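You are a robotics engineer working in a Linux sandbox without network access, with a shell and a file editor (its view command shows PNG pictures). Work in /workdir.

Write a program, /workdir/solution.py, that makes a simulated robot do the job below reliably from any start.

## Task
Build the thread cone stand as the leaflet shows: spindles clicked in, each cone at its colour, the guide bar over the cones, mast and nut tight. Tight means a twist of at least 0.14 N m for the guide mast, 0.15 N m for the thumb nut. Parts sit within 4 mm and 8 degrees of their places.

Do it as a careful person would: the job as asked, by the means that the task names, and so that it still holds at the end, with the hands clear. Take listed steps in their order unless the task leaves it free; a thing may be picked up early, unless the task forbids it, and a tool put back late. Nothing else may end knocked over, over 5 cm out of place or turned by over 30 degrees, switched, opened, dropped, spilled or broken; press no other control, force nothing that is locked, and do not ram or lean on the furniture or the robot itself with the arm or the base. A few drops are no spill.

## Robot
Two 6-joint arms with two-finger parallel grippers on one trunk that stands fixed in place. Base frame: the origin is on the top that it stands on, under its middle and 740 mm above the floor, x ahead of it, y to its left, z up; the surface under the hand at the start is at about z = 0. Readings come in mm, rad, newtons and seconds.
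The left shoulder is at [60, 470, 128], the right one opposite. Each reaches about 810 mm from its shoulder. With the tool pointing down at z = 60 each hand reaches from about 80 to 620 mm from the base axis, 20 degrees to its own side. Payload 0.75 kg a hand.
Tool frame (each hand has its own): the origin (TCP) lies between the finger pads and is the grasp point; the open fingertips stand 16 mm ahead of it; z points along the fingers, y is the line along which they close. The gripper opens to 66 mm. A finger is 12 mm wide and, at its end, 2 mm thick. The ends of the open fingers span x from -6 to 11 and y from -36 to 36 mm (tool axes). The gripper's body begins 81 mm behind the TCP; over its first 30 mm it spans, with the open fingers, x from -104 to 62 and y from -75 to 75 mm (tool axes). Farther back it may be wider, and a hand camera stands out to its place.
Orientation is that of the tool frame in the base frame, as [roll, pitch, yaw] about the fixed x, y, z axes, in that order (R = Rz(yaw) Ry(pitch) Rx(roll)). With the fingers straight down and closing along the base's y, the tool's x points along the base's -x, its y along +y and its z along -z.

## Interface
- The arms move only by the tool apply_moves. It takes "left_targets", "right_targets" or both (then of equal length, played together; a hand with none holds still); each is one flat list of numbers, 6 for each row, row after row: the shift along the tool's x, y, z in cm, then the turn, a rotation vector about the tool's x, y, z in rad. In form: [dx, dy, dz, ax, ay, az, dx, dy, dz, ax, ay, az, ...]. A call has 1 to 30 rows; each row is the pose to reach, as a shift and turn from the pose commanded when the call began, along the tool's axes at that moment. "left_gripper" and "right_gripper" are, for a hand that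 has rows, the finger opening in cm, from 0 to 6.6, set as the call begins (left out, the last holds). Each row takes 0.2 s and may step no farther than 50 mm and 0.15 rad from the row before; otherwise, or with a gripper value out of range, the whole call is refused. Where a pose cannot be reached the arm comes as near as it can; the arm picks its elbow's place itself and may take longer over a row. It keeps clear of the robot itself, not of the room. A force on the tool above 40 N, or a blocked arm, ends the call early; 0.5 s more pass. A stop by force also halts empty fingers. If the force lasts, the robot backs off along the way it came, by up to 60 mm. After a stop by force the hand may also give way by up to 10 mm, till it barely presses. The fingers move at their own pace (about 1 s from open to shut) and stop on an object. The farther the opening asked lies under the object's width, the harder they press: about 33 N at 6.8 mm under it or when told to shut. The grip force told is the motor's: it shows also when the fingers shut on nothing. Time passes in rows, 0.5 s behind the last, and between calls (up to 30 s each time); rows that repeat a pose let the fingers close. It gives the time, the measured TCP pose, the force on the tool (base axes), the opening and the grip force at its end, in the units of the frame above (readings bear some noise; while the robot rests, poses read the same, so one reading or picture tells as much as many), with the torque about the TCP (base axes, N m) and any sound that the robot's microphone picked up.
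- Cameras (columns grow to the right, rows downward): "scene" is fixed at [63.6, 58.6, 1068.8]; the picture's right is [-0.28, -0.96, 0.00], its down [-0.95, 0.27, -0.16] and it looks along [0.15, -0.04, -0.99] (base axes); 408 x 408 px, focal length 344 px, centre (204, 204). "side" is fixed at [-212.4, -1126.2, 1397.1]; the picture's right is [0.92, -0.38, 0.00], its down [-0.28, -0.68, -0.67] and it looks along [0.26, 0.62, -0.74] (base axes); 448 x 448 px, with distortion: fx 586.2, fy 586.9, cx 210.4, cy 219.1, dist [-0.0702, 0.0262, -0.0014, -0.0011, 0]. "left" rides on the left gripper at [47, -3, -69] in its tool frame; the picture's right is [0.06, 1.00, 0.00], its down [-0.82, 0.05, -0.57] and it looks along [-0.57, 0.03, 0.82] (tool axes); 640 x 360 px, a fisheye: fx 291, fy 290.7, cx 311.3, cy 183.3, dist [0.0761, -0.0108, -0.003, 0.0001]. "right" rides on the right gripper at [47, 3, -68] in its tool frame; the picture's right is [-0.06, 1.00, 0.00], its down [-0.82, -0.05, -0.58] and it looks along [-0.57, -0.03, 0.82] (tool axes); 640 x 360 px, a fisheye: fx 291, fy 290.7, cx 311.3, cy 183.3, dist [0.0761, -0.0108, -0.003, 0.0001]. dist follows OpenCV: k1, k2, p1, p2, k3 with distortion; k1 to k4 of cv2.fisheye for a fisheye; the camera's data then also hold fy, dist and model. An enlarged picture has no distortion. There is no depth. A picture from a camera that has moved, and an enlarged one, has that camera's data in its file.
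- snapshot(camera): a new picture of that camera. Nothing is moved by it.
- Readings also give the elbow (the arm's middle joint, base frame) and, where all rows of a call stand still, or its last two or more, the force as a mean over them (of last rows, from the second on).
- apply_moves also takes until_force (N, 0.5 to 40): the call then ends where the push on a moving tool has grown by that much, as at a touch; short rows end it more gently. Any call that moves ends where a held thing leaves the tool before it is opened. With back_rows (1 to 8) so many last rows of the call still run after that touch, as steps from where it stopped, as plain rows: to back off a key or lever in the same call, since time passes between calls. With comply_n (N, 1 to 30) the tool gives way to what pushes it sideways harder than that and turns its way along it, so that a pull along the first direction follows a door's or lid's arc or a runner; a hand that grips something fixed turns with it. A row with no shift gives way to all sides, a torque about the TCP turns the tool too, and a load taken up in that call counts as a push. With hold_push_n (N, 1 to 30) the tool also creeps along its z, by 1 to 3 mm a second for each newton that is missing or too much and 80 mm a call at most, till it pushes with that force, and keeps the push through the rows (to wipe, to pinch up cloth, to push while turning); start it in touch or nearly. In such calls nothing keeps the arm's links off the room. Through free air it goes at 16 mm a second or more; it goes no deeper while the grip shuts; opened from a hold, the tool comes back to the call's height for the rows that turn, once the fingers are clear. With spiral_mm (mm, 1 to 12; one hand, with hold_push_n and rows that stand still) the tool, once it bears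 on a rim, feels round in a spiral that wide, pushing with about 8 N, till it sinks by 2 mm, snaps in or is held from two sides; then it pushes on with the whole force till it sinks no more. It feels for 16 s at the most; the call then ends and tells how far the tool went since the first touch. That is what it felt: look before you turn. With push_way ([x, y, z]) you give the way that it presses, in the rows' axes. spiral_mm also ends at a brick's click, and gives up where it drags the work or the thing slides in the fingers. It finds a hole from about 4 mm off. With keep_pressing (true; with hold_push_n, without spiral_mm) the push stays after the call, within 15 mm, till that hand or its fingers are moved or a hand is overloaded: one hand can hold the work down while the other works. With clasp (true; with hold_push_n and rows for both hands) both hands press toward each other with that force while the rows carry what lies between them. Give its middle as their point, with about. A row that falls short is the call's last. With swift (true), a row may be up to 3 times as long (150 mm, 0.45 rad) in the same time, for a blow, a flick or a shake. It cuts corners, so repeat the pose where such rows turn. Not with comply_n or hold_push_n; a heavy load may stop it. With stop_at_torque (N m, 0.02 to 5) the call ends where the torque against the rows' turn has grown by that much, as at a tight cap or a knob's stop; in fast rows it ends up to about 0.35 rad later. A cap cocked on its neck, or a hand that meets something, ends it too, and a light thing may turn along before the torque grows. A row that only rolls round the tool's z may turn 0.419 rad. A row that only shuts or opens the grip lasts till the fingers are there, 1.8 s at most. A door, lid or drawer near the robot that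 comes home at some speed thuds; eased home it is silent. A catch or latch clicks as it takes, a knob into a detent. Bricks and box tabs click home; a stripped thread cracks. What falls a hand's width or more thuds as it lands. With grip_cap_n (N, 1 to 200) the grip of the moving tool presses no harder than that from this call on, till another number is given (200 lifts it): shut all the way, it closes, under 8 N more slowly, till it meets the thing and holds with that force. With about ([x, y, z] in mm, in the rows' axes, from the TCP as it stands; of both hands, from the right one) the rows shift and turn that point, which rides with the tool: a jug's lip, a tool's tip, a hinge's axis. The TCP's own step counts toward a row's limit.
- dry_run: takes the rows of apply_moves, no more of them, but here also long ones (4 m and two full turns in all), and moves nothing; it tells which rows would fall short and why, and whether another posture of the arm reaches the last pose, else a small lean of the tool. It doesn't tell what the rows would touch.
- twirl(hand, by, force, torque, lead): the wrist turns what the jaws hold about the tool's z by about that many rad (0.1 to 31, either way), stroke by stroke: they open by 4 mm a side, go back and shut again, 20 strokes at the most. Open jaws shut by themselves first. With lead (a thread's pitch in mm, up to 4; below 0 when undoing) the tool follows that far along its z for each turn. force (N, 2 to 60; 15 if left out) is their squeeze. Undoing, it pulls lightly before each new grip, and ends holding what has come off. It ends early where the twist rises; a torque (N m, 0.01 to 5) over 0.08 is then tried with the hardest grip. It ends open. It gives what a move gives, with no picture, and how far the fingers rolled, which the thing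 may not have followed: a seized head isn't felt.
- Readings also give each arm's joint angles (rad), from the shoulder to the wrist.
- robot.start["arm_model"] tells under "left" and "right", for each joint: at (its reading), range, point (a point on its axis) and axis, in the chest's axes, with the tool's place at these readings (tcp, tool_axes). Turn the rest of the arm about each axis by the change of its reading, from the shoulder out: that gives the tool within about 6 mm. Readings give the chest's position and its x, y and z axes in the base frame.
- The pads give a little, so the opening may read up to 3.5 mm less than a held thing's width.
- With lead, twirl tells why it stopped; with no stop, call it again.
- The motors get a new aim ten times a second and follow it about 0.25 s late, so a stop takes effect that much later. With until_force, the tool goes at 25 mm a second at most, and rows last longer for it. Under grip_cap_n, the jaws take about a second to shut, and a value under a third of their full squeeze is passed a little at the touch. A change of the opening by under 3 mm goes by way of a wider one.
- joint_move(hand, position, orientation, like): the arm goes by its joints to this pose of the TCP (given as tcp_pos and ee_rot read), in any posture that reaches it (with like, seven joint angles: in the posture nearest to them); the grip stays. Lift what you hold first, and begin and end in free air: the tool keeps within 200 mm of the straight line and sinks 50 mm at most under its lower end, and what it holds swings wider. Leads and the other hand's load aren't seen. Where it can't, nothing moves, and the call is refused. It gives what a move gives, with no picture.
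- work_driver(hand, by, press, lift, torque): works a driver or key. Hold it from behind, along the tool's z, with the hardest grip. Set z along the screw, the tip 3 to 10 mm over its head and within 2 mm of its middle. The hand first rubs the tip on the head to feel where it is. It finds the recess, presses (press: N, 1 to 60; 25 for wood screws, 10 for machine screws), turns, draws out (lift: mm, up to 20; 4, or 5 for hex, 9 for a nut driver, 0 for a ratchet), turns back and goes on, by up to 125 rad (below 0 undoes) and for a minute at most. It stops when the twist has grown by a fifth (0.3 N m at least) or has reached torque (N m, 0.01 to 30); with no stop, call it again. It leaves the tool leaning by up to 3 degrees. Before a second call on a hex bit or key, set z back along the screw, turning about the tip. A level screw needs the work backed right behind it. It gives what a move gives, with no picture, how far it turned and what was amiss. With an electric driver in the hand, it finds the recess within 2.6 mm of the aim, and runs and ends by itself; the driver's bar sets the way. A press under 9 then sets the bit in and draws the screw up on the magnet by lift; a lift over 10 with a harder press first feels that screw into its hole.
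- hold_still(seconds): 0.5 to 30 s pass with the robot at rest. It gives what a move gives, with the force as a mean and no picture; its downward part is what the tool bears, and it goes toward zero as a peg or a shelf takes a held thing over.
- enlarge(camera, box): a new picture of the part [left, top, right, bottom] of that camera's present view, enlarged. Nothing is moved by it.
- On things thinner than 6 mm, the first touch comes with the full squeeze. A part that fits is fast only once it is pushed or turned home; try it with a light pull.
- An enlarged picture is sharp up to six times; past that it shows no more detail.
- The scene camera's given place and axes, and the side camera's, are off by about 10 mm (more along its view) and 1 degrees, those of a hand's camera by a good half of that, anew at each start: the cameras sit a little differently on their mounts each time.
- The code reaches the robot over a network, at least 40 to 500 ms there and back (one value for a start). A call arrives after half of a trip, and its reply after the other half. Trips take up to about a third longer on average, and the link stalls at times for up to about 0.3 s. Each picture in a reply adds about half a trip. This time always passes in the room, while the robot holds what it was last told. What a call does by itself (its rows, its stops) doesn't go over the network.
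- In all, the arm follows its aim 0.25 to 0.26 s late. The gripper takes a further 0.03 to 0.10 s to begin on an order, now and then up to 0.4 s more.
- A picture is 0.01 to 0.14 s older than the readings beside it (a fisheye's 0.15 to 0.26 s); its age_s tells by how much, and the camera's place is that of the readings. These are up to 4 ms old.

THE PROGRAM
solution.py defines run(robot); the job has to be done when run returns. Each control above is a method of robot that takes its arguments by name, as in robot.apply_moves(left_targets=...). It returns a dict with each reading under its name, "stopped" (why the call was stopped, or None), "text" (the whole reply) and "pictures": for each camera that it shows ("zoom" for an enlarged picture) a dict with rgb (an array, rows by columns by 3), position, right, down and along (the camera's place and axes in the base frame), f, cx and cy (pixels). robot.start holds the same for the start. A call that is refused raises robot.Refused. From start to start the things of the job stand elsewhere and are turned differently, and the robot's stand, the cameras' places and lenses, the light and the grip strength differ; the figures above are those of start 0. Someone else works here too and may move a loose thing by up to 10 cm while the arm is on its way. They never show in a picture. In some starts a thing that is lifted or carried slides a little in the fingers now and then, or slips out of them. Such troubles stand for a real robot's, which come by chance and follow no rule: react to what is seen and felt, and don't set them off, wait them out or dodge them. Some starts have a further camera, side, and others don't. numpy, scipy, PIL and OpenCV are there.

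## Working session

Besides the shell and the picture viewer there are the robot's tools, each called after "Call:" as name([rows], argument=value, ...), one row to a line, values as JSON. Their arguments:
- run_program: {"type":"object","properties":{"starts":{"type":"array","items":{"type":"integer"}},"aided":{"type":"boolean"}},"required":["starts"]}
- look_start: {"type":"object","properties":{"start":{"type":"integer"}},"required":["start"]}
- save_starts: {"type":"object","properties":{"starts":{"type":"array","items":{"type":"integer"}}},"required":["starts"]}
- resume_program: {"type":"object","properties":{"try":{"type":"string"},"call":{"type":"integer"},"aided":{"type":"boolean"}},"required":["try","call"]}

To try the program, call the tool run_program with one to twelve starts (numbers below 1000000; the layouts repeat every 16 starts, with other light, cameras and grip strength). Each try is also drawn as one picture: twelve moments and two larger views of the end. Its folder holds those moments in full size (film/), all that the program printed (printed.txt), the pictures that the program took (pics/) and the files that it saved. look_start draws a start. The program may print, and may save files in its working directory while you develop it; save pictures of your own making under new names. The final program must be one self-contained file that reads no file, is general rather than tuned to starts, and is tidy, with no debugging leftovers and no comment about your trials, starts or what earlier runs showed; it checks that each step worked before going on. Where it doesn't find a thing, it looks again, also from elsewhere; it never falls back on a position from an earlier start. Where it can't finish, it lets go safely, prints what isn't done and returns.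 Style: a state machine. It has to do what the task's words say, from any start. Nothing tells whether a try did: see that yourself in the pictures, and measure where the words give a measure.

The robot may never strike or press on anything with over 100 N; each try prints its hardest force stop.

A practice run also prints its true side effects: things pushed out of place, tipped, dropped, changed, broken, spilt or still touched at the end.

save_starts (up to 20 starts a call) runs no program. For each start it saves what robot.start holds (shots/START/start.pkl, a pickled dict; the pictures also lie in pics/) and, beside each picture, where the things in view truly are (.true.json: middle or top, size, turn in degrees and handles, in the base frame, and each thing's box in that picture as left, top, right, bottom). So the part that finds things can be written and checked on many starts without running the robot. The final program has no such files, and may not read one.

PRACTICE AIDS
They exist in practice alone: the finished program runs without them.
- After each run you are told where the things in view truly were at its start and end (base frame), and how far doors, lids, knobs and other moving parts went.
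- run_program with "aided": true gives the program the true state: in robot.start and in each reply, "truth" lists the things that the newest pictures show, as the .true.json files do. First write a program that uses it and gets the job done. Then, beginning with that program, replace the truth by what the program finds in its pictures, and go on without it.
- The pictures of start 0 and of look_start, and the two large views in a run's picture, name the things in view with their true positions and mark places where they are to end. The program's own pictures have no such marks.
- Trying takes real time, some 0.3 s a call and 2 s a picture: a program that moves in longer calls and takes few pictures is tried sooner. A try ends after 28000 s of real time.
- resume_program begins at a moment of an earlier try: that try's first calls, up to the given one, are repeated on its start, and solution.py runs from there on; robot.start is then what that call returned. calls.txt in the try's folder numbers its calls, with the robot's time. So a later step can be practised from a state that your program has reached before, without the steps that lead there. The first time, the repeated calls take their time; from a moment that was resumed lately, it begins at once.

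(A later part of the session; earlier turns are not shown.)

Call:
resume_program(try="044_start121", call=152, aided=true)

```text
start 121: the program ran to its end; ended at 394 s after 89 calls; force stops 0; side effects: cs mast is still touched; picture: runs/046_start121/film.png
truly, at the start (base frame, mm): cone adapter middle [496.0, 189.0, 26.0], turned 44.0 degrees; cone adapter middle [229.0, -127.0, 26.0], turned -175.0 degrees; cone adapter middle [337.0, 129.0, 26.0], turned -105.0 degrees; cone adapter middle [191.0, 61.0, 22.0], turned -162.0 degrees; overlocker cone middle [270.0, -448.0, 50.0], turned -103.0 degrees; overlocker cone middle [383.0, -413.0, 50.0], turned 27.0 degrees; overlocker cone middle [173.0, -288.0, 41.0], turned -137.0 degrees; overlocker cone middle [343.0, -289.0, 50.0], turned 81.0 degrees; thread guide bar middle [455.0, -100.0, 24.0], turned -90.0 degrees; steel spindle middle [260.0, 262.0, 53.0], turned -90.0 degrees; steel spindle middle [260.0, 217.0, 53.0], turned -90.0 degrees; steel spindle middle [260.0, 172.0, 53.0], turned -90.0 degrees; steel spindle middle [260.0, 127.0, 53.0], turned -90.0 degrees; guide mast middle [440.0, 100.0, 93.0], turned -90.0 degrees; thumb nut middle [402.0, -177.0, 17.0], turned -28.0 degrees; cone stand base middle [320.0, -90.0, 23.0], turned -90.0 degrees
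truly, at the end (base frame, mm): cone adapter middle [496.0, 189.0, 26.0], turned 44.0 degrees; cone adapter middle [229.0, -127.0, 26.0], turned -175.0 degrees; cone adapter middle [337.0, 129.0, 26.0], turned -105.0 degrees; cone adapter middle [191.0, 61.0, 22.0], turned -162.0 degrees; overlocker cone middle [270.0, -448.0, 50.0], turned -103.0 degrees; overlocker cone middle [383.0, -413.0, 50.0], turned 27.0 degrees; overlocker cone middle [173.0, -288.0, 41.0], turned -137.0 degrees; overlocker cone middle [343.0, -289.0, 50.0], turned 81.0 degrees; thread guide bar middle [455.0, -100.0, 24.0], turned -90.0 degrees; steel spindle middle [260.0, 217.0, 53.0], turned -90.0 degrees; steel spindle middle [260.0, 172.0, 53.0], turned -90.0 degrees; steel spindle middle [260.0, 127.0, 53.0], turned -90.0 degrees; guide mast middle [320.0, -91.0, 109.0], turned -90.0 degrees; thumb nut middle [402.0, -177.0, 17.0], turned -28.0 degrees; cone stand base middle [320.0, -90.0, 23.0], turned -90.0 degrees; cone stand kit board middle [355.0, -90.0, 15.0], turned -90.0 degrees
0), (-90.0, 23.0)] None
back spin -0.124 twist -0.043 w 23.2 [(-63.0, 109.0), (-90.0, 23.0)] None
back spin -0.175 twist -0.022 w 23.2 [(-60.0, 109.0), (-90.0, 23.0)] None
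back spin -0.220 twist -0.028 w 23.2 [(-57.0, 109.0), (-90.0, 23.0)] None
back spin -0.274 twist -0.036 w 23.2 [(-54.0, 109.0), (-90.0, 23.0)] None
back spin -0.328 twist -0.033 w 23.2 [(-51.0, 109.0), (-90.0, 23.0)] None
on spin -0.290 twist 0.042 w 23.2 [(-53.0, 109.0), (-90.0, 23.0)] None
on spin -0.236 twist 0.026 w 23.2 [(-56.0, 109.0), (-90.0, 23.0)] None
on spin -0.190 twist 0.049 w 23.2 [(-59.0, 109.0), (-90.0, 23.0)] None
on spin -0.138 twist 0.028 w 23.2 [(-62.0, 109.0), (-90.0, 23.0)] None
on spin -0.089 twist 0.079 w 23.2 [(-65.0, 109.0), (-90.0, 23.0)] None
on spin -0.044 twist 0.099 w 23.2 [(-67.0, 109.0), (-90.0, 23.0)] None
on spin 0.005 twist 0.130 w 23.2 [(-70.0, 109.0), (-90.0, 23.0)] None
on spin 0.052 twist 0.158 w 23.2 [(-73.0, 109.0), (-90.0, 23.0)] None
on spin 0.103 twist 0.157 w 23.2 [(-75.0, 109.0), (-90.0, 23.0)] None
on spin 0.152 twist 0.217 w 23.2 [(-78.0, 109.0), (-90.0, 23.0)] None
on spin 0.195 twist 0.246 w 23.2 [(-79.0, 109.0), (-90.0, 23.0)] None
on spin 0.250 twist 0.247 w 23.2 [(-82.0, 109.0), (-90.0, 23.0)] None
on spin 0.300 twist 0.256 w 23.2 [(-83.0, 109.0), (-90.0, 23.0)] None
on spin 0.347 twist 0.276 w 23.2 [(-85.0, 109.0), (-90.0, 23.0)] None
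on spin 0.398 twist 0.282 w 23.2 [(-87.0, 109.0), (-90.0, 23.0)] None
on spin 0.443 twist 0.265 w 23.2 [(-90.0, 109.0), (-90.0, 23.0)] None
on spin 0.490 twist 0.353 w 23.2 [(-90.0, 109.0), (-90.0, 23.0)] None
on spin 0.550 twist 0.254 w 23.1 [(-90.0, 109.0), (-90.0, 23.0)] None
on spin 0.597 twist 0.196 w 23.1 [(-90.0, 109.0), (-90.0, 23.0)] None
on spin 0.651 twist 0.183 w 23.2 [(-90.0, 109.0), (-90.0, 23.0)] None
on spin 0.698 twist 0.254 w 23.2 [(-90.0, 109.0), (-90.0, 23.0)] None
on spin 0.747 twist 0.285 w 23.2 [(-90.0, 109.0), (-90.0, 23.0)] None
on spin 0.796 twist 0.315 w 23.2 [(-90.0, 109.0), (-90.0, 23.0)] None
on spin 0.845 twist 0.305 w 23.1 [(-90.0, 109.0), (-90.0, 23.0)] None
on spin 0.899 twist 0.217 w 23.1 [(-90.0, 109.0), (-90.0, 23.0)] None
on spin 0.955 twist 0.156 w 23.2 [(-90.0, 109.0), (-90.0, 23.0)] None
on spin 1.002 twist 0.197 w 23.2 [(-90.0, 109.0), (-90.0, 23.0)] None
on spin 1.045 twist 0.274 w 23.2 [(-90.0, 109.0), (-90.0, 23.0)] None
on spin 1.093 twist 0.365 w 23.2 [(-90.0, 109.0), (-90.0, 23.0)] None
on spin 1.141 twist 0.294 w 23.1 [(-90.0, 109.0), (-90.0, 23.0)] None
```

```bash
cd /workdir; cp tmp/solution_044.py solution.py; cat runs/046_start121/printed.txt | head -50; grep -l "stroke" runs/04[01]_*/notes.txt | head -3
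```

```text
0 spin 0.354 twist 0.205 w 23.2 [(-90.0, 109.0), (-90.0, 23.0)] None
back spin 0.337 twist -0.261 w 23.2 [(-89.0, 109.0), (-90.0, 23.0)] None
back spin 0.291 twist -0.272 w 23.2 [(-87.0, 109.0), (-90.0, 23.0)] None
back spin 0.237 twist -0.225 w 23.2 [(-84.0, 109.0), (-90.0, 23.0)] None
back spin 0.190 twist -0.236 w 23.2 [(-81.0, 109.0), (-90.0, 23.0)] None
back spin 0.133 twist -0.206 w 23.2 [(-78.0, 109.0), (-90.0, 23.0)] None
back spin 0.084 twist -0.176 w 23.2 [(-75.0, 109.0), (-90.0, 23.0)] None
back spin 0.024 twist -0.117 w 23.2 [(-72.0, 109.0), (-90.0, 23.0)] None
back spin -0.017 twist -0.114 w 23.2 [(-69.0, 109.0), (-90.0, 23.0)] None
back spin -0.072 twist -0.045 w 23.2 [(-66.0, 109.0), (-90.0, 23.0)] None
back spin -0.124 twist -0.043 w 23.2 [(-63.0, 109.0), (-90.0, 23.0)] None
back spin -0.175 twist -0.022 w 23.2 [(-60.0, 109.0), (-90.0, 23.0)] None
back spin -0.220 twist -0.028 w 23.2 [(-57.0, 109.0), (-90.0, 23.0)] None
back spin -0.274 twist -0.036 w 23.2 [(-54.0, 109.0), (-90.0, 23.0)] None
back spin -0.328 twist -0.033 w 23.2 [(-51.0, 109.0), (-90.0, 23.0)] None
on spin -0.290 twist 0.042 w 23.2 [(-53.0, 109.0), (-90.0, 23.0)] None
on spin -0.236 twist 0.026 w 23.2 [(-56.0, 109.0), (-90.0, 23.0)] None
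on spin -0.190 twist 0.049 w 23.2 [(-59.0, 109.0), (-90.0, 23.0)] None
on spin -0.138 twist 0.028 w 23.2 [(-62.0, 109.0), (-90.0, 23.0)] None
on spin -0.089 twist 0.079 w 23.2 [(-65.0, 109.0), (-90.0, 23.0)] None
on spin -0.044 twist 0.099 w 23.2 [(-67.0, 109.0), (-90.0, 23.0)] None
on spin 0.005 twist 0.130 w 23.2 [(-70.0, 109.0), (-90.0, 23.0)] None
on spin 0.052 twist 0.158 w 23.2 [(-73.0, 109.0), (-90.0, 23.0)] None
on spin 0.103 twist 0.157 w 23.2 [(-75.0, 109.0), (-90.0, 23.0)] None
on spin 0.152 twist 0.217 w 23.2 [(-78.0, 109.0), (-90.0, 23.0)] None
on spin 0.195 twist 0.246 w 23.2 [(-79.0, 109.0), (-90.0, 23.0)] None
on spin 0.250 twist 0.247 w 23.2 [(-82.0, 109.0), (-90.0, 23.0)] None
on spin 0.300 twist 0.256 w 23.2 [(-83.0, 109.0), (-90.0, 23.0)] None
on spin 0.347 twist 0.276 w 23.2 [(-85.0, 109.0), (-90.0, 23.0)] None
on spin 0.398 twist 0.282 w 23.2 [(-87.0, 109.0), (-90.0, 23.0)] None
on spin 0.443 twist 0.265 w 23.2 [(-90.0, 109.0), (-90.0, 23.0)] None
on spin 0.490 twist 0.353 w 23.2 [(-90.0, 109.0), (-90.0, 23.0)] None
on spin 0.550 twist 0.254 w 23.1 [(-90.0, 109.0), (-90.0, 23.0)] None
on spin 0.597 twist 0.196 w 23.1 [(-90.0, 109.0), (-90.0, 23.0)] None
on spin 0.651 twist 0.183 w 23.2 [(-90.0, 109.0), (-90.0, 23.0)] None
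on spin 0.698 twist 0.254 w 23.2 [(-90.0, 109.0), (-90.0, 23.0)] None
on spin 0.747 twist 0.285 w 23.2 [(-90.0, 109.0), (-90.0, 23.0)] None
on spin 0.796 twist 0.315 w 23.2 [(-90.0, 109.0), (-90.0, 23.0)] None
on spin 0.845 twist 0.305 w 23.1 [(-90.0, 109.0), (-90.0, 23.0)] None
on spin 0.899 twist 0.217 w 23.1 [(-90.0, 109.0), (-90.0, 23.0)] None
on spin 0.955 twist 0.156 w 23.2 [(-90.0, 109.0), (-90.0, 23.0)] None
on spin 1.002 twist 0.197 w 23.2 [(-90.0, 109.0), (-90.0, 23.0)] None
on spin 1.045 twist 0.274 w 23.2 [(-90.0, 109.0), (-90.0, 23.0)] None
on spin 1.093 twist 0.365 w 23.2 [(-90.0, 109.0), (-90.0, 23.0)] None
on spin 1.141 twist 0.294 w 23.1 [(-90.0, 109.0), (-90.0, 23.0)] None
runs/040_start100/notes.txt
runs/040_start101/notes.txt
runs/040_start102/notes.txt
```

```bash
cd /workdir; for s in 113 122; do echo == $s; sed -n 40,100p runs/044_start$s/calls.txt | awk '{printf "%s:%s:%s  ", $1,$2,substr($4,1,4)} END{print ""}'; grep -n joint_move runs/044_start$s/calls.txt | tr '\n' ' '; echo; done; echo == 117; grep -n joint_move runs/044_start117/calls.txt | tr '\n' ' '; echo; ls runs/044_start117/pics | grep -E "scene|side" | grep png | tr '\n' ' '; grep -v -E "apply_moves|snapshot|enlarge|joint_move" runs/044_start117/calls.txt | tr '\n' ' '
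```

```text
== 113
40:122.6:appl  41:123.0:snap  42:123.9:dry_  43:128.9:appl  44:129.2:snap  45:137.6:appl  46:141.0:appl  47:147.1:appl  48:147.4:snap  49:148.0:enla  50:150.3:appl  51:151.9:appl  52:152.9:appl  53:154.0:appl  54:155.8:appl  55:158.3:appl  56:158.6:enla  57:162.8:appl  58:163.1:snap  59:163.8:enla  60:165.3:appl  61:166.8:appl  62:168.2:appl  63:169.2:appl  64:170.2:appl  65:171.3:appl  66:173.3:appl  67:174.6:appl  68:176.3:appl  69:178.3:appl  70:178.7:snap  71:179.2:enla  72:180.6:join  73:187.7:appl  74:189.3:appl  75:196.4:appl  76:202.8:appl  77:203.1:snap  78:205.1:appl  79:206.7:appl  80:207.7:appl  81:208.7:appl  82:210.6:appl  83:216.8:appl  84:218.4:appl  85:220.7:appl  86:221.0:snap  87:221.7:enla  88:229.0:appl  89:235.9:appl  90:238.1:appl  91:238.4:snap  92:240.3:appl  93:242.0:appl  94:243.0:appl  95:244.8:appl  96:251.5:appl  97:253.1:appl  98:255.2:appl  99:255.5:snap  100:256.1:enla  
1:1 1.2 s joint_move 3:3 7.7 s joint_move 72:72 180.6 s joint_move 150:150 382.5 s joint_move 670:670 1408.9 s joint_move 
== 122
40:122.0:snap  41:129.4:appl  42:130.5:appl  43:130.9:snap  44:139.4:appl  45:142.3:appl  46:149.0:appl  47:149.3:snap  48:149.9:enla  49:152.2:appl  50:153.8:appl  51:154.9:appl  52:156.1:appl  53:157.2:appl  54:159.0:appl  55:161.4:appl  56:161.8:enla  57:165.8:appl  58:166.2:snap  59:166.9:enla  60:168.5:appl  61:170.0:appl  62:171.1:appl  63:172.4:appl  64:173.7:appl  65:175.1:appl  66:176.6:appl  67:177.7:appl  68:178.7:appl  69:181.0:appl  70:182.5:appl  71:184.4:appl  72:186.5:appl  73:186.8:snap  74:187.6:enla  75:189.1:join  76:196.2:appl  77:198.9:appl  78:206.0:appl  79:211.5:appl  80:211.8:snap  81:213.8:appl  82:215.6:appl  83:216.7:appl  84:217.8:appl  85:218.8:appl  86:219.9:appl  87:221.8:appl  88:227.8:appl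  89:229.4:appl  90:231.7:appl  91:232.0:snap  92:232.7:enla  93:240.3:appl  94:247.4:appl  95:250.7:appl  96:251.0:snap  97:253.0:appl  98:254.7:appl  99:255.7:appl  100:257.6:appl  
1:1 1.1 s joint_move 3:3 6.9 s joint_move 75:75 189.1 s joint_move 160:160 398.9 s joint_move 670:670 1425.9 s joint_move 
== 117
1:1 1.1 s joint_move 3:3 7.1 s joint_move 168:168 360.1 s joint_move 643:643 1078.3 s joint_move 780:780 1328.5 s joint_move 820:820 1375.5 s joint_move 
000_scene.png 000_side.png 007_scene.png 471_scene.png 695_scene.png 836_scene.png 262 518.1 s dry_run 278 544.9 s dry_run 283 553.1 s dry_run 285 554.6 s dry_run 287 556.0 s dry_run 289 556.9 s dry_run 291 557.7 s dry_run 293 558.8 s dry_run 296 561.2 s dry_run 299 564.1 s dry_run 392 720.5 s dry_run 394 727.2 s dry_run 399 729.6 s dry_run 412 747.0 s dry_run 416 756.1 s dry_run 442 811.9 s dry_run 444 813.3 s dry_run 502 906.5 s dry_run 506 911.6 s dry_run 508 912.6 s dry_run 510 913.9 s dry_run 512 914.7 s dry_run 514 915.6 s dry_run 516 917.2 s dry_run 518 918.9 s dry_run 520 920.5 s dry_run 522 922.2 s dry_run 524 923.6 s dry_run 527 926.5 s dry_run 531 931.0 s dry_run 543 961.3 s dry_run 547 965.0 s dry_run 549 966.0 s dry_run 551 967.3 s dry_run 553 968.1 s dry_run 555 969.0 s dry_run 557 969.9 s dry_run 559 970.7 s dry_run 561 972.0 s dry_run 563 972.8 s dry_run 565 974.7 s dry_run 567 976.3 s dry_run 569 978.0 s dry_run 571 979.6 s dry_run 573 981.1 s dry_run 576 984.1 s dry_run 580 989.2 s dry_run 
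```

View /workdir/runs/044_start117/film.png

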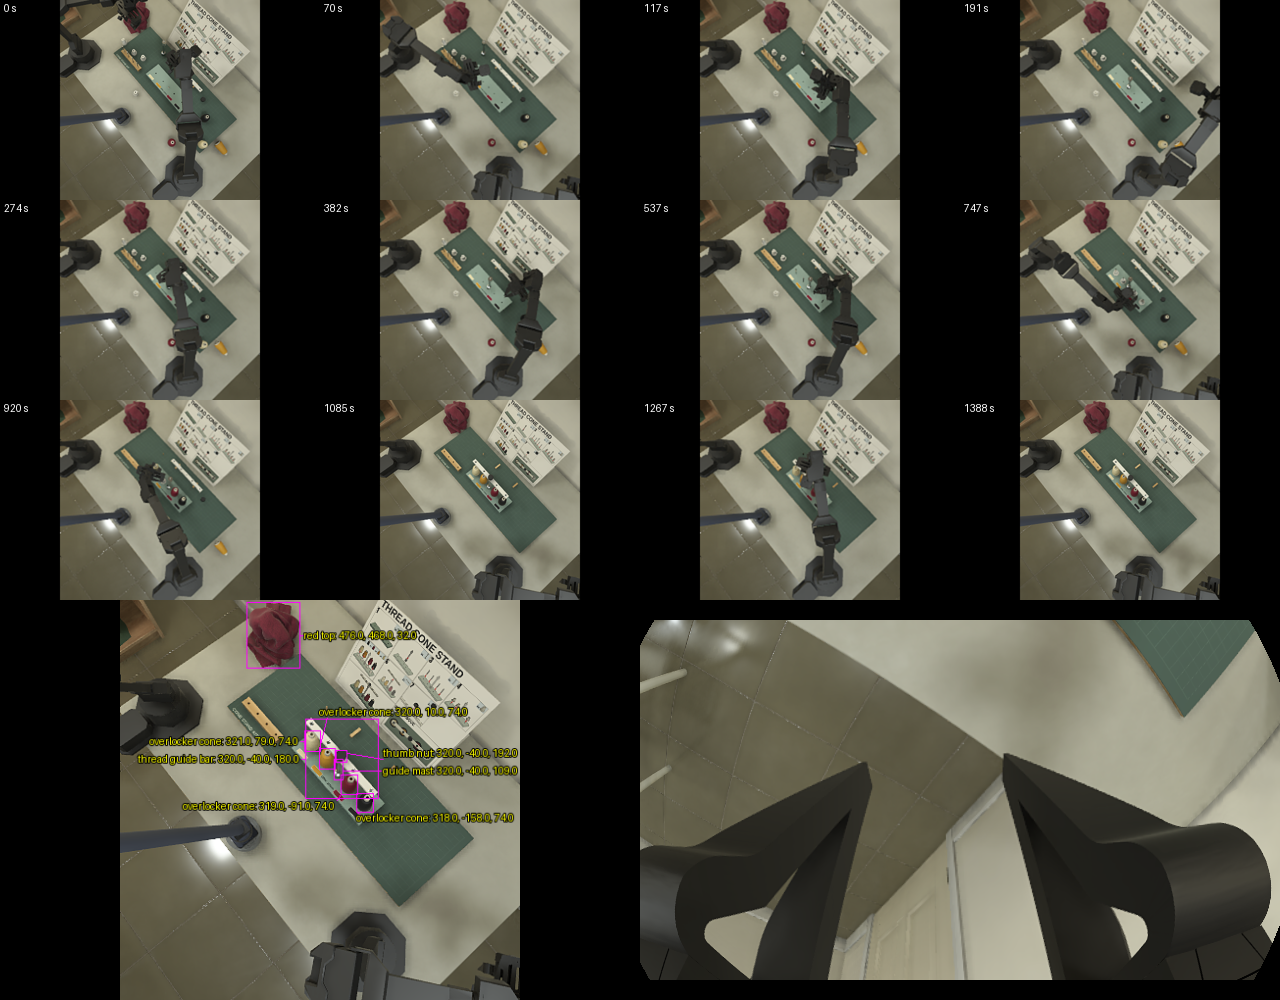

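```bash
cd /workdir; sed -n '618,650p;765,790p' runs/044_start117/calls.txt | awk '{printf "%s:%s:%s  ", $1,$2,substr($4,1,4)} END{print ""}'; cat > dev/yq4.py <<'EOF'
import numpy as np
def run(robot):
    r=robot.start
    print(r['text'][:900])
    for c in ('scene',):
        for t in robot.snapshot(camera=c).get('truth',[]):
            if any(k in t['name'] for k in('mast','bar','nut','base')): print(c,{k:v for k,v in t.items() if k in('name','centre','tilt','yaw')})
    robot.snapshot(camera='right'); robot.snapshot(camera='side')
EOF
cp dev/yq4.py solution.py
```

```text
618:1044.2:enla  619:1046.0:appl  620:1047.4:appl  621:1048.2:appl  622:1049.8:appl  623:1051.8:appl  624:1051.8:enla  625:1057.6:appl  626:1057.6:snap  627:1057.9:enla  628:1058.2:enla  629:1059.5:appl  630:1060.9:appl  631:1061.7:appl  632:1062.5:appl  633:1063.3:appl  634:1064.1:appl  635:1064.8:appl  636:1065.6:appl  637:1066.4:appl  638:1067.8:appl  639:1072.8:appl  640:1074.2:appl  641:1076.1:appl  642:1077.4:appl  643:1078.3:join  644:1084.8:appl  645:1084.8:snap  646:1084.9:enla  647:1085.2:enla  648:1085.4:enla  649:1085.7:enla  650:1085.9:enla  765:1311.9:appl  766:1312.9:appl  767:1313.9:appl  768:1314.8:appl  769:1315.8:appl  770:1316.8:appl  771:1317.8:appl  772:1318.8:appl  773:1319.8:appl  774:1320.6:appl  775:1321.6:appl  776:1322.5:appl  777:1324.3:appl  778:1326.3:appl  779:1327.7:appl  780:1328.5:join  781:1335.1:appl  782:1335.1:snap  783:1335.2:enla  784:1335.5:enla  785:1335.8:enla  786:1336.0:enla  787:1336.3:enla  788:1336.5:enla  789:1336.7:enla  790:1337.0:enla  
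```

Call:
resume_program(try="044_start117", call=640, aided=true)

```text
start 117: the program ran to its end; ended at 1075 s after 3 calls; force stops 0; side effects: none; picture: runs/047_start117/film.png
truly, at the start (base frame, mm): cone adapter middle [325.0, 208.0, 26.0], turned 48.0 degrees; cone adapter middle [303.0, 374.0, 22.0], turned 148.0 degrees; cone adapter middle [305.0, 274.0, 26.0], turned 42.0 degrees; cone adapter middle [150.0, 61.0, 17.0], turned 22.0 degrees; overlocker cone middle [247.0, -411.0, 50.0], turned -177.0 degrees; overlocker cone middle [316.0, -498.0, 20.0], turned 179.0 degrees; overlocker cone middle [124.0, -294.0, 41.0], turned -29.0 degrees; overlocker cone middle [357.0, -313.0, 50.0], turned -119.0 degrees; thread guide bar middle [455.0, -50.0, 24.0], turned -90.0 degrees; steel spindle middle [260.0, 312.0, 53.0], turned -90.0 degrees; steel spindle middle [260.0, 267.0, 53.0], turned -90.0 degrees; steel spindle middle [260.0, 222.0, 53.0], turned -90.0 degrees; steel spindle middle [260.0, 177.0, 53.0], turned -90.0 degrees; guide mast middle [440.0, 150.0, 93.0], turned -90.0 degrees; thumb nut middle [430.0, -225.0, 17.0], turned -90.0 degrees; cone stand base middle [320.0, -40.0, 23.0], turned -90.0 degrees
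truly, at the end (base frame, mm): cone adapter middle [320.0, 9.0, 42.0], turned 179.0 degrees; cone adapter middle [320.0, -90.0, 42.0], turned 56.0 degrees; cone adapter middle [320.0, 79.0, 42.0], turned 143.0 degrees; cone adapter middle [319.0, -158.0, 42.0], turned -7.0 degrees; overlocker cone middle [321.0, 79.0, 74.0], turned 24.0 degrees; overlocker cone middle [320.0, 10.0, 74.0], turned -112.0 degrees; overlocker cone middle [319.0, -91.0, 74.0], turned -158.0 degrees; overlocker cone middle [319.0, -158.0, 74.0], turned -99.0 degrees; thread guide bar middle [320.0, -40.0, 180.0], turned -90.0 degrees; steel spindle middle [320.0, 10.0, 53.0], turned -14.0 degrees; steel spindle middle [320.0, 78.0, 53.0], turned -101.0 degrees; steel spindle middle [320.0, -90.0, 53.0], turned -20.0 degrees; steel spindle middle [320.0, -158.0, 53.0], turned 0.0 degrees; guide mast middle [320.0, -40.0, 109.0], turned -119.0 degrees; thumb nut middle [320.0, -40.0, 198.0], turned 149.0 degrees; cone stand base middle [320.0, -40.0, 23.0], turned -90.0 degrees
time_s: 1074.2
left_tcp_pos: [192.1, 622.7, 269.2]
left_ee_rot: [-3.131, -0.002, -2.281]
left_wrist_force: [0.6, -0.7, -0.4]
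left_mean force: [0.15, 0.16, 0.15]
left_ft_torque: [0.02, 0.02, 0.01]
left_width: 41.9
left_finger_force: 0.2
left_joint angles: [-0.867, -0.506, 0.0, 1.911, 0.01, 1.74, -0.005]
left_elbow: [-1.0, 398.9, 418.9]
right_tcp_pos: [324.1, -37.2, 199.5]
right_ee_rot: [3.089, 0.045, 1.373]
right_wrist_force: [-0.4, -2.1, -0.2]
right_mean force: [-2.36, -3.54, 0.25]
right_ft_torque: [-0.09, 0.08, -0.02]
right_width: 45.5
right_finger_force: 0.0
right_joint angles: [1.047, 0.593, 0.0, 0.792, -0.065, 1.782, 2.801]
right_elbow: [168.0, -282.1, 342.8]
right joints allow a turn about the tool's z of: [0.175, -5.76]
chest position: [-0.1, 0.0, 127.9]
chest axes: [[1.0, 0.0, 0.0], [0.0, 1.0, 0.0], [0.0, 0.0, 1.0]]
scene {'name': 'thread guide bar', 'centre': [320.0, -40.0, 180.0], 'yaw': -90.0, 'tilt': 0}
scene {'name': 'guide mast', 'centre': [320.0, -40.0, 109.0], 'yaw': -119.0, 'tilt': 0}
scene {'name': 'thumb nut', 'centre': [320.0, -40.0, 198.0], 'yaw': 149.0, 'tilt': 0}
scene {'name': 'cone stand base', 'centre': [320.0, -40.0, 23.0], 'yaw': -90.0, 'tilt': 0}
```

Call:
resume_program(try="044_start117", call=641, aided=true)

```text
start 117: the program ran to its end; ended at 1076 s after 3 calls; force stops 0; side effects: none; picture: runs/048_start117/film.png
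truly, at the start (base frame, mm): cone adapter middle [325.0, 208.0, 26.0], turned 48.0 degrees; cone adapter middle [303.0, 374.0, 22.0], turned 148.0 degrees; cone adapter middle [305.0, 274.0, 26.0], turned 42.0 degrees; cone adapter middle [150.0, 61.0, 17.0], turned 22.0 degrees; overlocker cone middle [247.0, -411.0, 50.0], turned -177.0 degrees; overlocker cone middle [316.0, -498.0, 20.0], turned 179.0 degrees; overlocker cone middle [124.0, -294.0, 41.0], turned -29.0 degrees; overlocker cone middle [357.0, -313.0, 50.0], turned -119.0 degrees; thread guide bar middle [455.0, -50.0, 24.0], turned -90.0 degrees; steel spindle middle [260.0, 312.0, 53.0], turned -90.0 degrees; steel spindle middle [260.0, 267.0, 53.0], turned -90.0 degrees; steel spindle middle [260.0, 222.0, 53.0], turned -90.0 degrees; steel spindle middle [260.0, 177.0, 53.0], turned -90.0 degrees; guide mast middle [440.0, 150.0, 93.0], turned -90.0 degrees; thumb nut middle [430.0, -225.0, 17.0], turned -90.0 degrees; cone stand base middle [320.0, -40.0, 23.0], turned -90.0 degrees
truly, at the end (base frame, mm): overlocker cone middle [321.0, 79.0, 74.0], turned 24.0 degrees; overlocker cone middle [320.0, 10.0, 74.0], turned -112.0 degrees; overlocker cone middle [319.0, -91.0, 74.0], turned -158.0 degrees; overlocker cone middle [319.0, -158.0, 74.0], turned -99.0 degrees; thread guide bar middle [320.0, -40.0, 180.0], turned -90.0 degrees; guide mast middle [320.0, -40.0, 109.0], turned -119.0 degrees; thumb nut middle [320.0, -40.0, 198.0], turned 149.0 degrees; cone stand base middle [320.0, -40.0, 23.0], turned -90.0 degrees; cone stand kit board middle [355.0, -40.0, 15.0], turned -90.0 degrees; cone stand leaflet middle [629.0, 4.0, 133.0], turned -89.0 degrees; red top middle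 [476.0, 468.0, 32.0], its own corners (two of the hem, then the upper outer ends) [[480.0, 389.0, 1.0], [472.0, 461.0, 1.0], [574.0, 517.0, 1.0], [399.0, 413.0, 1.0]], the middle of its top edge [498.0, 552.0, 5.0], 21% lying open
time_s: 1076.1
left_tcp_pos: [192.2, 622.7, 269.2]
left_ee_rot: [-3.131, -0.002, -2.281]
left_wrist_force: [0.6, -0.7, -0.4]
left_ft_torque: [0.02, 0.02, 0.02]
left_width: 41.9
left_finger_force: 0.1
left_joint angles: [-0.867, -0.506, 0.0, 1.911, 0.01, 1.74, -0.005]
left_elbow: [-0.9, 399.0, 418.7]
right_tcp_pos: [324.3, -34.3, 246.7]
right_ee_rot: [3.093, 0.042, 1.363]
right_wrist_force: [-3.9, -4.7, -2.9]
right_ft_torque: [0.11, -0.06, 0.0]
right_width: 45.5
right_finger_force: 0.1
right_joint angles: [1.049, 0.759, 0.0, 0.321, -0.068, 2.084, 2.793]
right_elbow: [184.1, -254.1, 305.0]
right joints allow a turn about the tool's z of: [0.175, -5.76]
chest position: [-0.1, 0.0, 127.9]
chest axes: [[1.0, 0.0, 0.0], [0.0, 1.0, 0.0], [0.0, 0.0, 1.0]]
scene {'name': 'thread guide bar', 'centre': [320.0, -40.0, 180.0], 'yaw': -90.0, 'tilt': 0}
scene {'name': 'guide mast', 'centre': [320.0, -40.0, 109.0], 'yaw': -119.0, 'tilt': 0}
scene {'name': 'thumb nut', 'centre': [320.0, -40.0, 198.0], 'yaw': 149.0, 'tilt': 0}
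scene {'name': 'cone stand base', 'centre': [320.0, -40.0, 23.0], 'yaw': -90.0, 'tilt': 0}
```

```bash
cd /workdir; cp tmp/solution_044.py solution.py; cat runs/047_start117/printed.txt; cat runs/048_start117/printed.txt; ls runs/048_start117/pics
```

```text
time_s: 1074.2
left_tcp_pos: [192.1, 622.7, 269.2]
left_ee_rot: [-3.131, -0.002, -2.281]
left_wrist_force: [0.6, -0.7, -0.4]
left_mean force: [0.15, 0.16, 0.15]
left_ft_torque: [0.02, 0.02, 0.01]
left_width: 41.9
left_finger_force: 0.2
left_joint angles: [-0.867, -0.506, 0.0, 1.911, 0.01, 1.74, -0.005]
left_elbow: [-1.0, 398.9, 418.9]
right_tcp_pos: [324.1, -37.2, 199.5]
right_ee_rot: [3.089, 0.045, 1.373]
right_wrist_force: [-0.4, -2.1, -0.2]
right_mean force: [-2.36, -3.54, 0.25]
right_ft_torque: [-0.09, 0.08, -0.02]
right_width: 45.5
right_finger_force: 0.0
right_joint angles: [1.047, 0.593, 0.0, 0.792, -0.065, 1.782, 2.801]
right_elbow: [168.0, -282.1, 342.8]
right joints allow a turn about the tool's z of: [0.175, -5.76]
chest position: [-0.1, 0.0, 127.9]
chest axes: [[1.0, 0.0, 0.0], [0.0, 1.0, 0.0], [0.0, 0.0, 1.0]]
scene {'name': 'thread guide bar', 'centre': [320.0, -40.0, 180.0], 'yaw': -90.0, 'tilt': 0}
scene {'name': 'guide mast', 'centre': [320.0, -40.0, 109.0], 'yaw': -119.0, 'tilt': 0}
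scene {'name': 'thumb nut', 'centre': [320.0, -40.0, 198.0], 'yaw': 149.0, 'tilt': 0}
scene {'name': 'cone stand base', 'centre': [320.0, -40.0, 23.0], 'yaw': -90.0, 'tilt': 0}
time_s: 1076.1
left_tcp_pos: [192.2, 622.7, 269.2]
left_ee_rot: [-3.131, -0.002, -2.281]
left_wrist_force: [0.6, -0.7, -0.4]
left_ft_torque: [0.02, 0.02, 0.02]
left_width: 41.9
left_finger_force: 0.1
left_joint angles: [-0.867, -0.506, 0.0, 1.911, 0.01, 1.74, -0.005]
left_elbow: [-0.9, 399.0, 418.7]
right_tcp_pos: [324.3, -34.3, 246.7]
right_ee_rot: [3.093, 0.042, 1.363]
right_wrist_force: [-3.9, -4.7, -2.9]
right_ft_torque: [0.11, -0.06, 0.0]
right_width: 45.5
right_finger_force: 0.1
right_joint angles: [1.049, 0.759, 0.0, 0.321, -0.068, 2.084, 2.793]
right_elbow: [184.1, -254.1, 305.0]
right joints allow a turn about the tool's z of: [0.175, -5.76]
chest position: [-0.1, 0.0, 127.9]
chest axes: [[1.0, 0.0, 0.0], [0.0, 1.0, 0.0], [0.0, 0.0, 1.0]]
scene {'name': 'thread guide bar', 'centre': [320.0, -40.0, 180.0], 'yaw': -90.0, 'tilt': 0}
scene {'name': 'guide mast', 'centre': [320.0, -40.0, 109.0], 'yaw': -119.0, 'tilt': 0}
scene {'name': 'thumb nut', 'centre': [320.0, -40.0, 198.0], 'yaw': 149.0, 'tilt': 0}
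scene {'name': 'cone stand base', 'centre': [320.0, -40.0, 23.0], 'yaw': -90.0, 'tilt': 0}
693_scene.json
693_scene.png
694_right.json
694_right.png
695_side.json
695_side.png
```

```bash
cd /workdir; cat > dev/yq4.py <<'EOF'
import numpy as np
def run(robot):
    r=robot.start
    print({k:v for k,v in r.items() if k.startswith('left') or k in('stopped','heard','time_s')})
    for c in ('left',):
        for t in robot.snapshot(camera=c).get('truth',[]):
            if any(k in t['name'] for k in('mast','base')): print(c,{k:v for k,v in t.items() if k in('name','centre','tilt','yaw')})
EOF
cp dev/yq4.py solution.py
```

```text
(no output)
```

Call:
resume_program(try="044_start113", call=65, aided=true)

```text
start 113: the program ran to its end; ended at 172 s after 1 calls; force stops 0; side effects: cs mast is still touched; picture: runs/049_start113/film.png
truly, at the start (base frame, mm): cone adapter middle [329.0, 151.0, 26.0], turned -122.0 degrees; cone adapter middle [94.0, 267.0, 17.0], turned -29.0 degrees; cone adapter middle [142.0, 177.0, 22.0], turned 160.0 degrees; cone adapter middle [145.0, 99.0, 23.0], turned 43.0 degrees; overlocker cone middle [189.0, -406.0, 50.0], turned -180.0 degrees; overlocker cone middle [318.0, -405.0, 50.0], turned -89.0 degrees; overlocker cone middle [87.0, -243.0, 20.0], turned -90.0 degrees; overlocker cone middle [300.0, -265.0, 50.0], turned -90.0 degrees; thread guide bar middle [405.0, -50.0, 24.0], turned -90.0 degrees; steel spindle middle [210.0, 312.0, 53.0], turned -90.0 degrees; steel spindle middle [210.0, 267.0, 53.0], turned -90.0 degrees; steel spindle middle [210.0, 222.0, 53.0], turned -90.0 degrees; steel spindle middle [210.0, 177.0, 53.0], turned -90.0 degrees; guide mast middle [390.0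, 150.0, 93.0], turned -90.0 degrees; thumb nut middle [396.0, -215.0, 17.0], turned 175.0 degrees; cone stand base middle [270.0, -40.0, 23.0], turned -90.0 degrees
truly, at the end (base frame, mm): cone adapter middle [329.0, 151.0, 26.0], turned -122.0 degrees; cone adapter middle [94.0, 267.0, 17.0], turned -29.0 degrees; cone adapter middle [142.0, 177.0, 22.0], turned 160.0 degrees; cone adapter middle [145.0, 99.0, 23.0], turned 43.0 degrees; overlocker cone middle [189.0, -406.0, 50.0], turned -180.0 degrees; overlocker cone middle [318.0, -405.0, 50.0], turned -89.0 degrees; overlocker cone middle [87.0, -243.0, 20.0], turned -90.0 degrees; overlocker cone middle [300.0, -265.0, 50.0], turned -90.0 degrees; thread guide bar middle [405.0, -50.0, 24.0], turned -90.0 degrees; steel spindle middle [210.0, 312.0, 53.0], turned -90.0 degrees; steel spindle middle [210.0, 267.0, 53.0], turned -90.0 degrees; steel spindle middle [210.0, 222.0, 53.0], turned -90.0 degrees; steel spindle middle [210.0, 177.0, 53.0], turned -90.0 degrees; guide mast middle [271.0, -42.0, 125.0], turned -109.0 degrees; thumb nut middle [396.0, -215.0, 17.0], turned 175.0 degrees; cone stand base middle [270.0, -40.0, 23.0], turned -90.0 degrees
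{'stopped': None, 'time_s': 171.3, 'left_tcp_pos': [275.2, -29.4, 187.3], 'left_ee_rot': [-3.028, 0.445, 2.199], 'left_wrist_force': [-2.6, 5.0, -3.2], 'left_ft_torque': [0.13, 0.0, 0.04], 'left_width': 23.1, 'left_finger_force': 32.5, 'left_joint angles': [1.157, 0.34, 0.0, 1.312, 0.023, 1.033, 0.182], 'left_elbow': [123.0, 327.0, 391.0], "left joints allow a turn about the tool's z of": [3.142, -2.793]}
left {'name': 'guide mast', 'centre': [271.0, -42.0, 125.0], 'yaw': -109.0, 'tilt': 1}
left {'name': 'cone stand base', 'centre': [270.0, -40.0, 23.0], 'yaw': -90.0, 'tilt': 0}
```

Call:
resume_program(try="044_start113", call=66, aided=true)

```text
start 113: the program ran to its end; ended at 174 s after 1 calls; force stops 0; side effects: cs mast is still touched; cs mast does not stay where it was left; picture: runs/050_start113/film.png
truly, at the start (base frame, mm): cone adapter middle [329.0, 151.0, 26.0], turned -122.0 degrees; cone adapter middle [94.0, 267.0, 17.0], turned -29.0 degrees; cone adapter middle [142.0, 177.0, 22.0], turned 160.0 degrees; cone adapter middle [145.0, 99.0, 23.0], turned 43.0 degrees; overlocker cone middle [189.0, -406.0, 50.0], turned -180.0 degrees; overlocker cone middle [318.0, -405.0, 50.0], turned -89.0 degrees; overlocker cone middle [87.0, -243.0, 20.0], turned -90.0 degrees; overlocker cone middle [300.0, -265.0, 50.0], turned -90.0 degrees; thread guide bar middle [405.0, -50.0, 24.0], turned -90.0 degrees; steel spindle middle [210.0, 312.0, 53.0], turned -90.0 degrees; steel spindle middle [210.0, 267.0, 53.0], turned -90.0 degrees; steel spindle middle [210.0, 222.0, 53.0], turned -90.0 degrees; steel spindle middle [210.0, 177.0, 53.0], turned -90.0 degrees; guide mast middle [390.0, 150.0, 93.0], turned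 -90.0 degrees; thumb nut middle [396.0, -215.0, 17.0], turned 175.0 degrees; cone stand base middle [270.0, -40.0, 23.0], turned -90.0 degrees
truly, at the end (base frame, mm): cone adapter middle [329.0, 151.0, 26.0], turned -122.0 degrees; cone adapter middle [94.0, 267.0, 17.0], turned -29.0 degrees; cone adapter middle [142.0, 177.0, 22.0], turned 160.0 degrees; cone adapter middle [145.0, 99.0, 23.0], turned 43.0 degrees; overlocker cone middle [189.0, -406.0, 50.0], turned -180.0 degrees; overlocker cone middle [318.0, -405.0, 50.0], turned -89.0 degrees; overlocker cone middle [87.0, -243.0, 20.0], turned -90.0 degrees; overlocker cone middle [300.0, -265.0, 50.0], turned -90.0 degrees; thread guide bar middle [405.0, -50.0, 24.0], turned -90.0 degrees; steel spindle middle [210.0, 312.0, 53.0], turned -90.0 degrees; steel spindle middle [210.0, 267.0, 53.0], turned -90.0 degrees; steel spindle middle [210.0, 222.0, 53.0], turned -90.0 degrees; steel spindle middle [210.0, 177.0, 53.0], turned -90.0 degrees; guide mast middle [271.0, -43.0, 116.0], turned -109.0 degrees; thumb nut middle [396.0, -215.0, 17.0], turned 175.0 degrees; cone stand base middle [270.0, -40.0, 23.0], turned -90.0 degrees
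{'stopped': None, 'time_s': 173.3, 'left_tcp_pos': [275.9, -30.9, 178.5], 'left_ee_rot': [-3.032, 0.431, 2.199], 'left_wrist_force': [-2.5, 4.6, -2.3], 'left_ft_torque': [0.17, 0.02, 0.04], 'left_width': 23.1, 'left_finger_force': 32.5, 'left_joint angles': [1.157, 0.358, 0.0, 1.311, 0.023, 1.03, 0.182], 'left_elbow': [125.0, 323.0, 388.0], "left joints allow a turn about the tool's z of": [3.142, -2.793]}
left {'name': 'guide mast', 'centre': [271.0, -43.0, 116.0], 'yaw': -109.0, 'tilt': 2}
left {'name': 'cone stand base', 'centre': [270.0, -40.0, 23.0], 'yaw': -90.0, 'tilt': 0}
```

Call:
resume_program(try="044_start113", call=67, aided=true)

```text
start 113: the program ran to its end; ended at 175 s after 1 calls; force stops 1, the hardest at 40 N; side effects: cs mast is still touched; picture: runs/051_start113/film.png
truly, at the start (base frame, mm): cone adapter middle [329.0, 151.0, 26.0], turned -122.0 degrees; cone adapter middle [94.0, 267.0, 17.0], turned -29.0 degrees; cone adapter middle [142.0, 177.0, 22.0], turned 160.0 degrees; cone adapter middle [145.0, 99.0, 23.0], turned 43.0 degrees; overlocker cone middle [189.0, -406.0, 50.0], turned -180.0 degrees; overlocker cone middle [318.0, -405.0, 50.0], turned -89.0 degrees; overlocker cone middle [87.0, -243.0, 20.0], turned -90.0 degrees; overlocker cone middle [300.0, -265.0, 50.0], turned -90.0 degrees; thread guide bar middle [405.0, -50.0, 24.0], turned -90.0 degrees; steel spindle middle [210.0, 312.0, 53.0], turned -90.0 degrees; steel spindle middle [210.0, 267.0, 53.0], turned -90.0 degrees; steel spindle middle [210.0, 222.0, 53.0], turned -90.0 degrees; steel spindle middle [210.0, 177.0, 53.0], turned -90.0 degrees; guide mast middle [390.0, 150.0, 93.0], turned -90.0 degrees; thumb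 nut middle [396.0, -215.0, 17.0], turned 175.0 degrees; cone stand base middle [270.0, -40.0, 23.0], turned -90.0 degrees
truly, at the end (base frame, mm): cone adapter middle [329.0, 151.0, 26.0], turned -122.0 degrees; cone adapter middle [94.0, 267.0, 17.0], turned -29.0 degrees; cone adapter middle [142.0, 177.0, 22.0], turned 160.0 degrees; cone adapter middle [145.0, 99.0, 23.0], turned 43.0 degrees; overlocker cone middle [189.0, -406.0, 50.0], turned -180.0 degrees; overlocker cone middle [318.0, -405.0, 50.0], turned -89.0 degrees; overlocker cone middle [87.0, -243.0, 20.0], turned -90.0 degrees; overlocker cone middle [300.0, -265.0, 50.0], turned -90.0 degrees; thread guide bar middle [405.0, -50.0, 24.0], turned -90.0 degrees; steel spindle middle [210.0, 312.0, 53.0], turned -90.0 degrees; steel spindle middle [210.0, 267.0, 53.0], turned -90.0 degrees; steel spindle middle [210.0, 222.0, 53.0], turned -90.0 degrees; steel spindle middle [210.0, 177.0, 53.0], turned -90.0 degrees; guide mast middle [270.0, -40.0, 114.0], turned -109.0 degrees; thumb nut middle [396.0, -215.0, 17.0], turned 175.0 degrees; cone stand base middle [270.0, -40.0, 23.0], turned -90.0 degrees
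{'stopped': 'stopped in row 3 (left hand): the force on the tool passed its limit at 40 N (the readings are from after the stop); the commanded pose is now the measured one', 'time_s': 174.6, 'left_tcp_pos': [275.2, -29.9, 176.3], 'left_ee_rot': [-3.039, 0.422, 2.192], 'left_wrist_force': [-3.1, 5.9, -0.9], 'left_ft_torque': [-0.05, -0.27, 0.07], 'left_width': 23.1, 'left_finger_force': 32.5, 'left_joint angles': [1.159, 0.361, 0.0, 1.311, 0.019, 1.038, 0.18], 'left_elbow': [125.0, 322.0, 388.0], "left joints allow a turn about the tool's z of": [3.142, -2.793]}
left {'name': 'guide mast', 'centre': [270.0, -40.0, 114.0], 'yaw': -109.0, 'tilt': 0}
left {'name': 'cone stand base', 'centre': [270.0, -40.0, 23.0], 'yaw': -90.0, 'tilt': 0}
```

```bash
cd /workdir; cp tmp/solution_044.py solution.py; grep -n "mast" src/h_layout.py src/g_shapes.py | head -20; grep -n "class Kind" -A22 src/h_layout.py src/g_shapes.py | cut -d- -f3- | head -60
```

```text
src/h_layout.py:70:    Kind("bar", BAR, (198, 194, 167), raised=10.0, fallen=(0,), balance=4.5, guide="mast", entry=192.0, rest=175.0,
src/h_layout.py:72:    Kind("mast", MAST, fallen=(90.3,), lying=90.3, balance=73, entry=36.0, rest=BASE_TOP, thread=5.3, head=143,
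src/h_layout.py:76:    Kind("nut", NUT, (44, 44, 38), fallen=(90, 180), balance=9, guide="mast", entry=192.0, depth=1.5, rest=184.0, thread=5.3,
src/h_layout.py:127:        self.parts += [Part(name) for name in ["rack", "bar", "mast"] + 4 * ["adapter"] + ["nut"] + 4 * ["spindle"]]
src/h_layout.py:133:        self.seats = [Seat("mast")] + [Seat(name, y) for name in ("spindle", "adapter") for y in sorted(SEATS)]
src/h_layout.py:210:        """The bar is laid out on two rests, the mast on a peg; these stay behind."""
src/h_layout.py:211:        bar, mast = self.part("bar").T, self.part("mast").T
src/h_layout.py:214:        if mast is not None:
src/h_layout.py:215:            self.holders.setdefault("mast", post(*mast[:2, 3], 4, MAT_TOP + 15))
src/h_layout.py:29:class Kind:
    """One sort of thing. Heights on the stand are those of its foot over the table."""

    name: str
    shape: Solid
    colour: tuple = None        # None for bare metal
    usual: tuple = (0,)         # tilts in degrees at which it is laid out ...
    raised: float = 0.0         # ... so far over the surface
    fallen: tuple = ()          # further tilts at which it may come to rest
    lying: float = 90.0         # its tilt on its side
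    balance: float = 0.0        # the height of its middle of weight
    styles: list = ()           # ways to hold it
    guide: str = None           # the kind over whose top it goes
    play: float = 2.0           # how far off centre it still goes in
    entry: float = None         # where it meets the stand
    depth: float = 3.0          # so far under that it is in
    rest: float = None          # where it ends
    thread: float = 0.0         # how much of the way there is screwed
    head: float = None          # the height at which it is gripped for that

    def __post_init__(self):
        self.grasps = [grasp for grasp in (Grasp(self.shape, *style) for style in self.styles) if grasp.possible]
        self.turning = Grasp(self.shape, self.head, 0, 0, pad=ON_AXIS) if self.thread else None
```

```bash
cd /workdir; sed -n 36,130p runs/044_start125/calls.txt | awk '{printf "%s:%s:%s  ", $1,$2,substr($4,1,4)} END{print ""}'; ls runs/044_start125/pics | grep png | sed -n 18,70p | tr '\n' ' '; cat > /tmp/m.py <<'EOF'
import cv2,glob,os,sys,numpy as np
run,a,b=sys.argv[1],int(sys.argv[2]),int(sys.argv[3])
fs=[f for f in sorted(glob.glob(f'runs/{run}/pics/*_zoom.png')) if a<=int(os.path.basename(f)[:3])<=b][:15]
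ims=[]
for f in fs:
    im=cv2.resize(cv2.imread(f),(300,300),interpolation=cv2.INTER_AREA); cv2.putText(im,os.path.basename(f)[:3],(4,18),0,.6,(0,255,255),2); ims.append(im)
while len(ims)%5: ims.append(np.zeros((300,300,3),np.uint8))
cv2.imwrite('tmp/a.png',np.vstack([np.hstack(ims[i:i+5]) for i in range(0,len(ims),5)]))
EOF
python3 /tmp/m.py 044_start125 45 100
```

```text
36:103.8:appl  37:104.0:snap  38:108.1:appl  39:108.4:snap  40:113.3:appl  41:113.6:snap  42:118.4:appl  43:118.7:snap  44:125.8:appl  45:126.1:snap  46:134.5:appl  47:136.9:appl  48:143.6:appl  49:143.8:snap  50:144.4:enla  51:146.3:appl  52:147.9:appl  53:148.9:appl  54:150.6:appl  55:153.0:appl  56:153.3:enla  57:155.8:appl  58:156.1:snap  59:156.7:enla  60:160.2:appl  61:160.5:snap  62:161.0:enla  63:163.5:appl  64:163.8:snap  65:164.3:enla  66:165.1:snap  67:165.7:enla  68:166.3:snap  69:166.9:enla  70:171.2:appl  71:171.4:snap  72:171.9:enla  73:174.4:appl  74:175.8:appl  75:177.2:appl  76:178.6:appl  77:179.9:appl  78:181.3:appl  79:182.7:appl  80:184.3:appl  81:185.8:appl  82:188.4:appl  83:192.9:appl  84:193.2:snap  85:193.6:enla  86:194.2:enla  87:194.8:enla  88:195.3:enla  89:195.8:enla  90:196.2:enla  91:196.7:enla  92:197.2:enla  93:197.7:enla  94:209.0:appl  95:209.2:snap  96:209.7:enla  97:211.9:appl  98:213.4:appl  99:214.4:appl  100:215.4:appl  101:217.2:appl  102:219.5:appl  103:219.8:enla  104:227.7:appl  105:230.7:appl  106:230.9:snap  107:231.5:enla  108:232.9:appl  109:234.3:appl  110:235.3:appl  111:236.2:appl  112:238.0:appl  113:239.6:appl  114:241.2:appl  115:243.2:appl  116:243.4:snap  117:243.9:enla  118:251.3:appl  119:253.3:appl  120:260.4:appl  121:266.0:appl  122:266.2:snap  123:268.1:appl  124:269.7:appl  125:270.6:appl  126:271.6:appl  127:272.6:appl  128:273.6:appl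  129:275.4:appl  130:281.5:appl  
031_left.png 035_left.png 039_left.png 045_right.png 047_right.png 050_right.png 052_right.png 055_right.png 058_right.png 064_left.png 065_zoom.png 072_zoom.png 074_left.png 075_zoom.png 077_left.png 078_zoom.png 081_left.png 082_zoom.png 083_left.png 084_zoom.png 085_left.png 086_zoom.png 088_left.png 089_zoom.png 103_scene.png 104_zoom.png 105_zoom.png 106_zoom.png 107_zoom.png 108_zoom.png 109_zoom.png 110_zoom.png 111_zoom.png 112_zoom.png 115_left.png 116_zoom.png 123_zoom.png 127_left.png 128_zoom.png 138_left.png 139_zoom.png 145_right.png 157_right.png 158_zoom.png 163_right.png 175_right.png 176_zoom.png 181_right.png 190_right.png 191_zoom.png 196_right.png 206_right.png 207_zoom.png 
```

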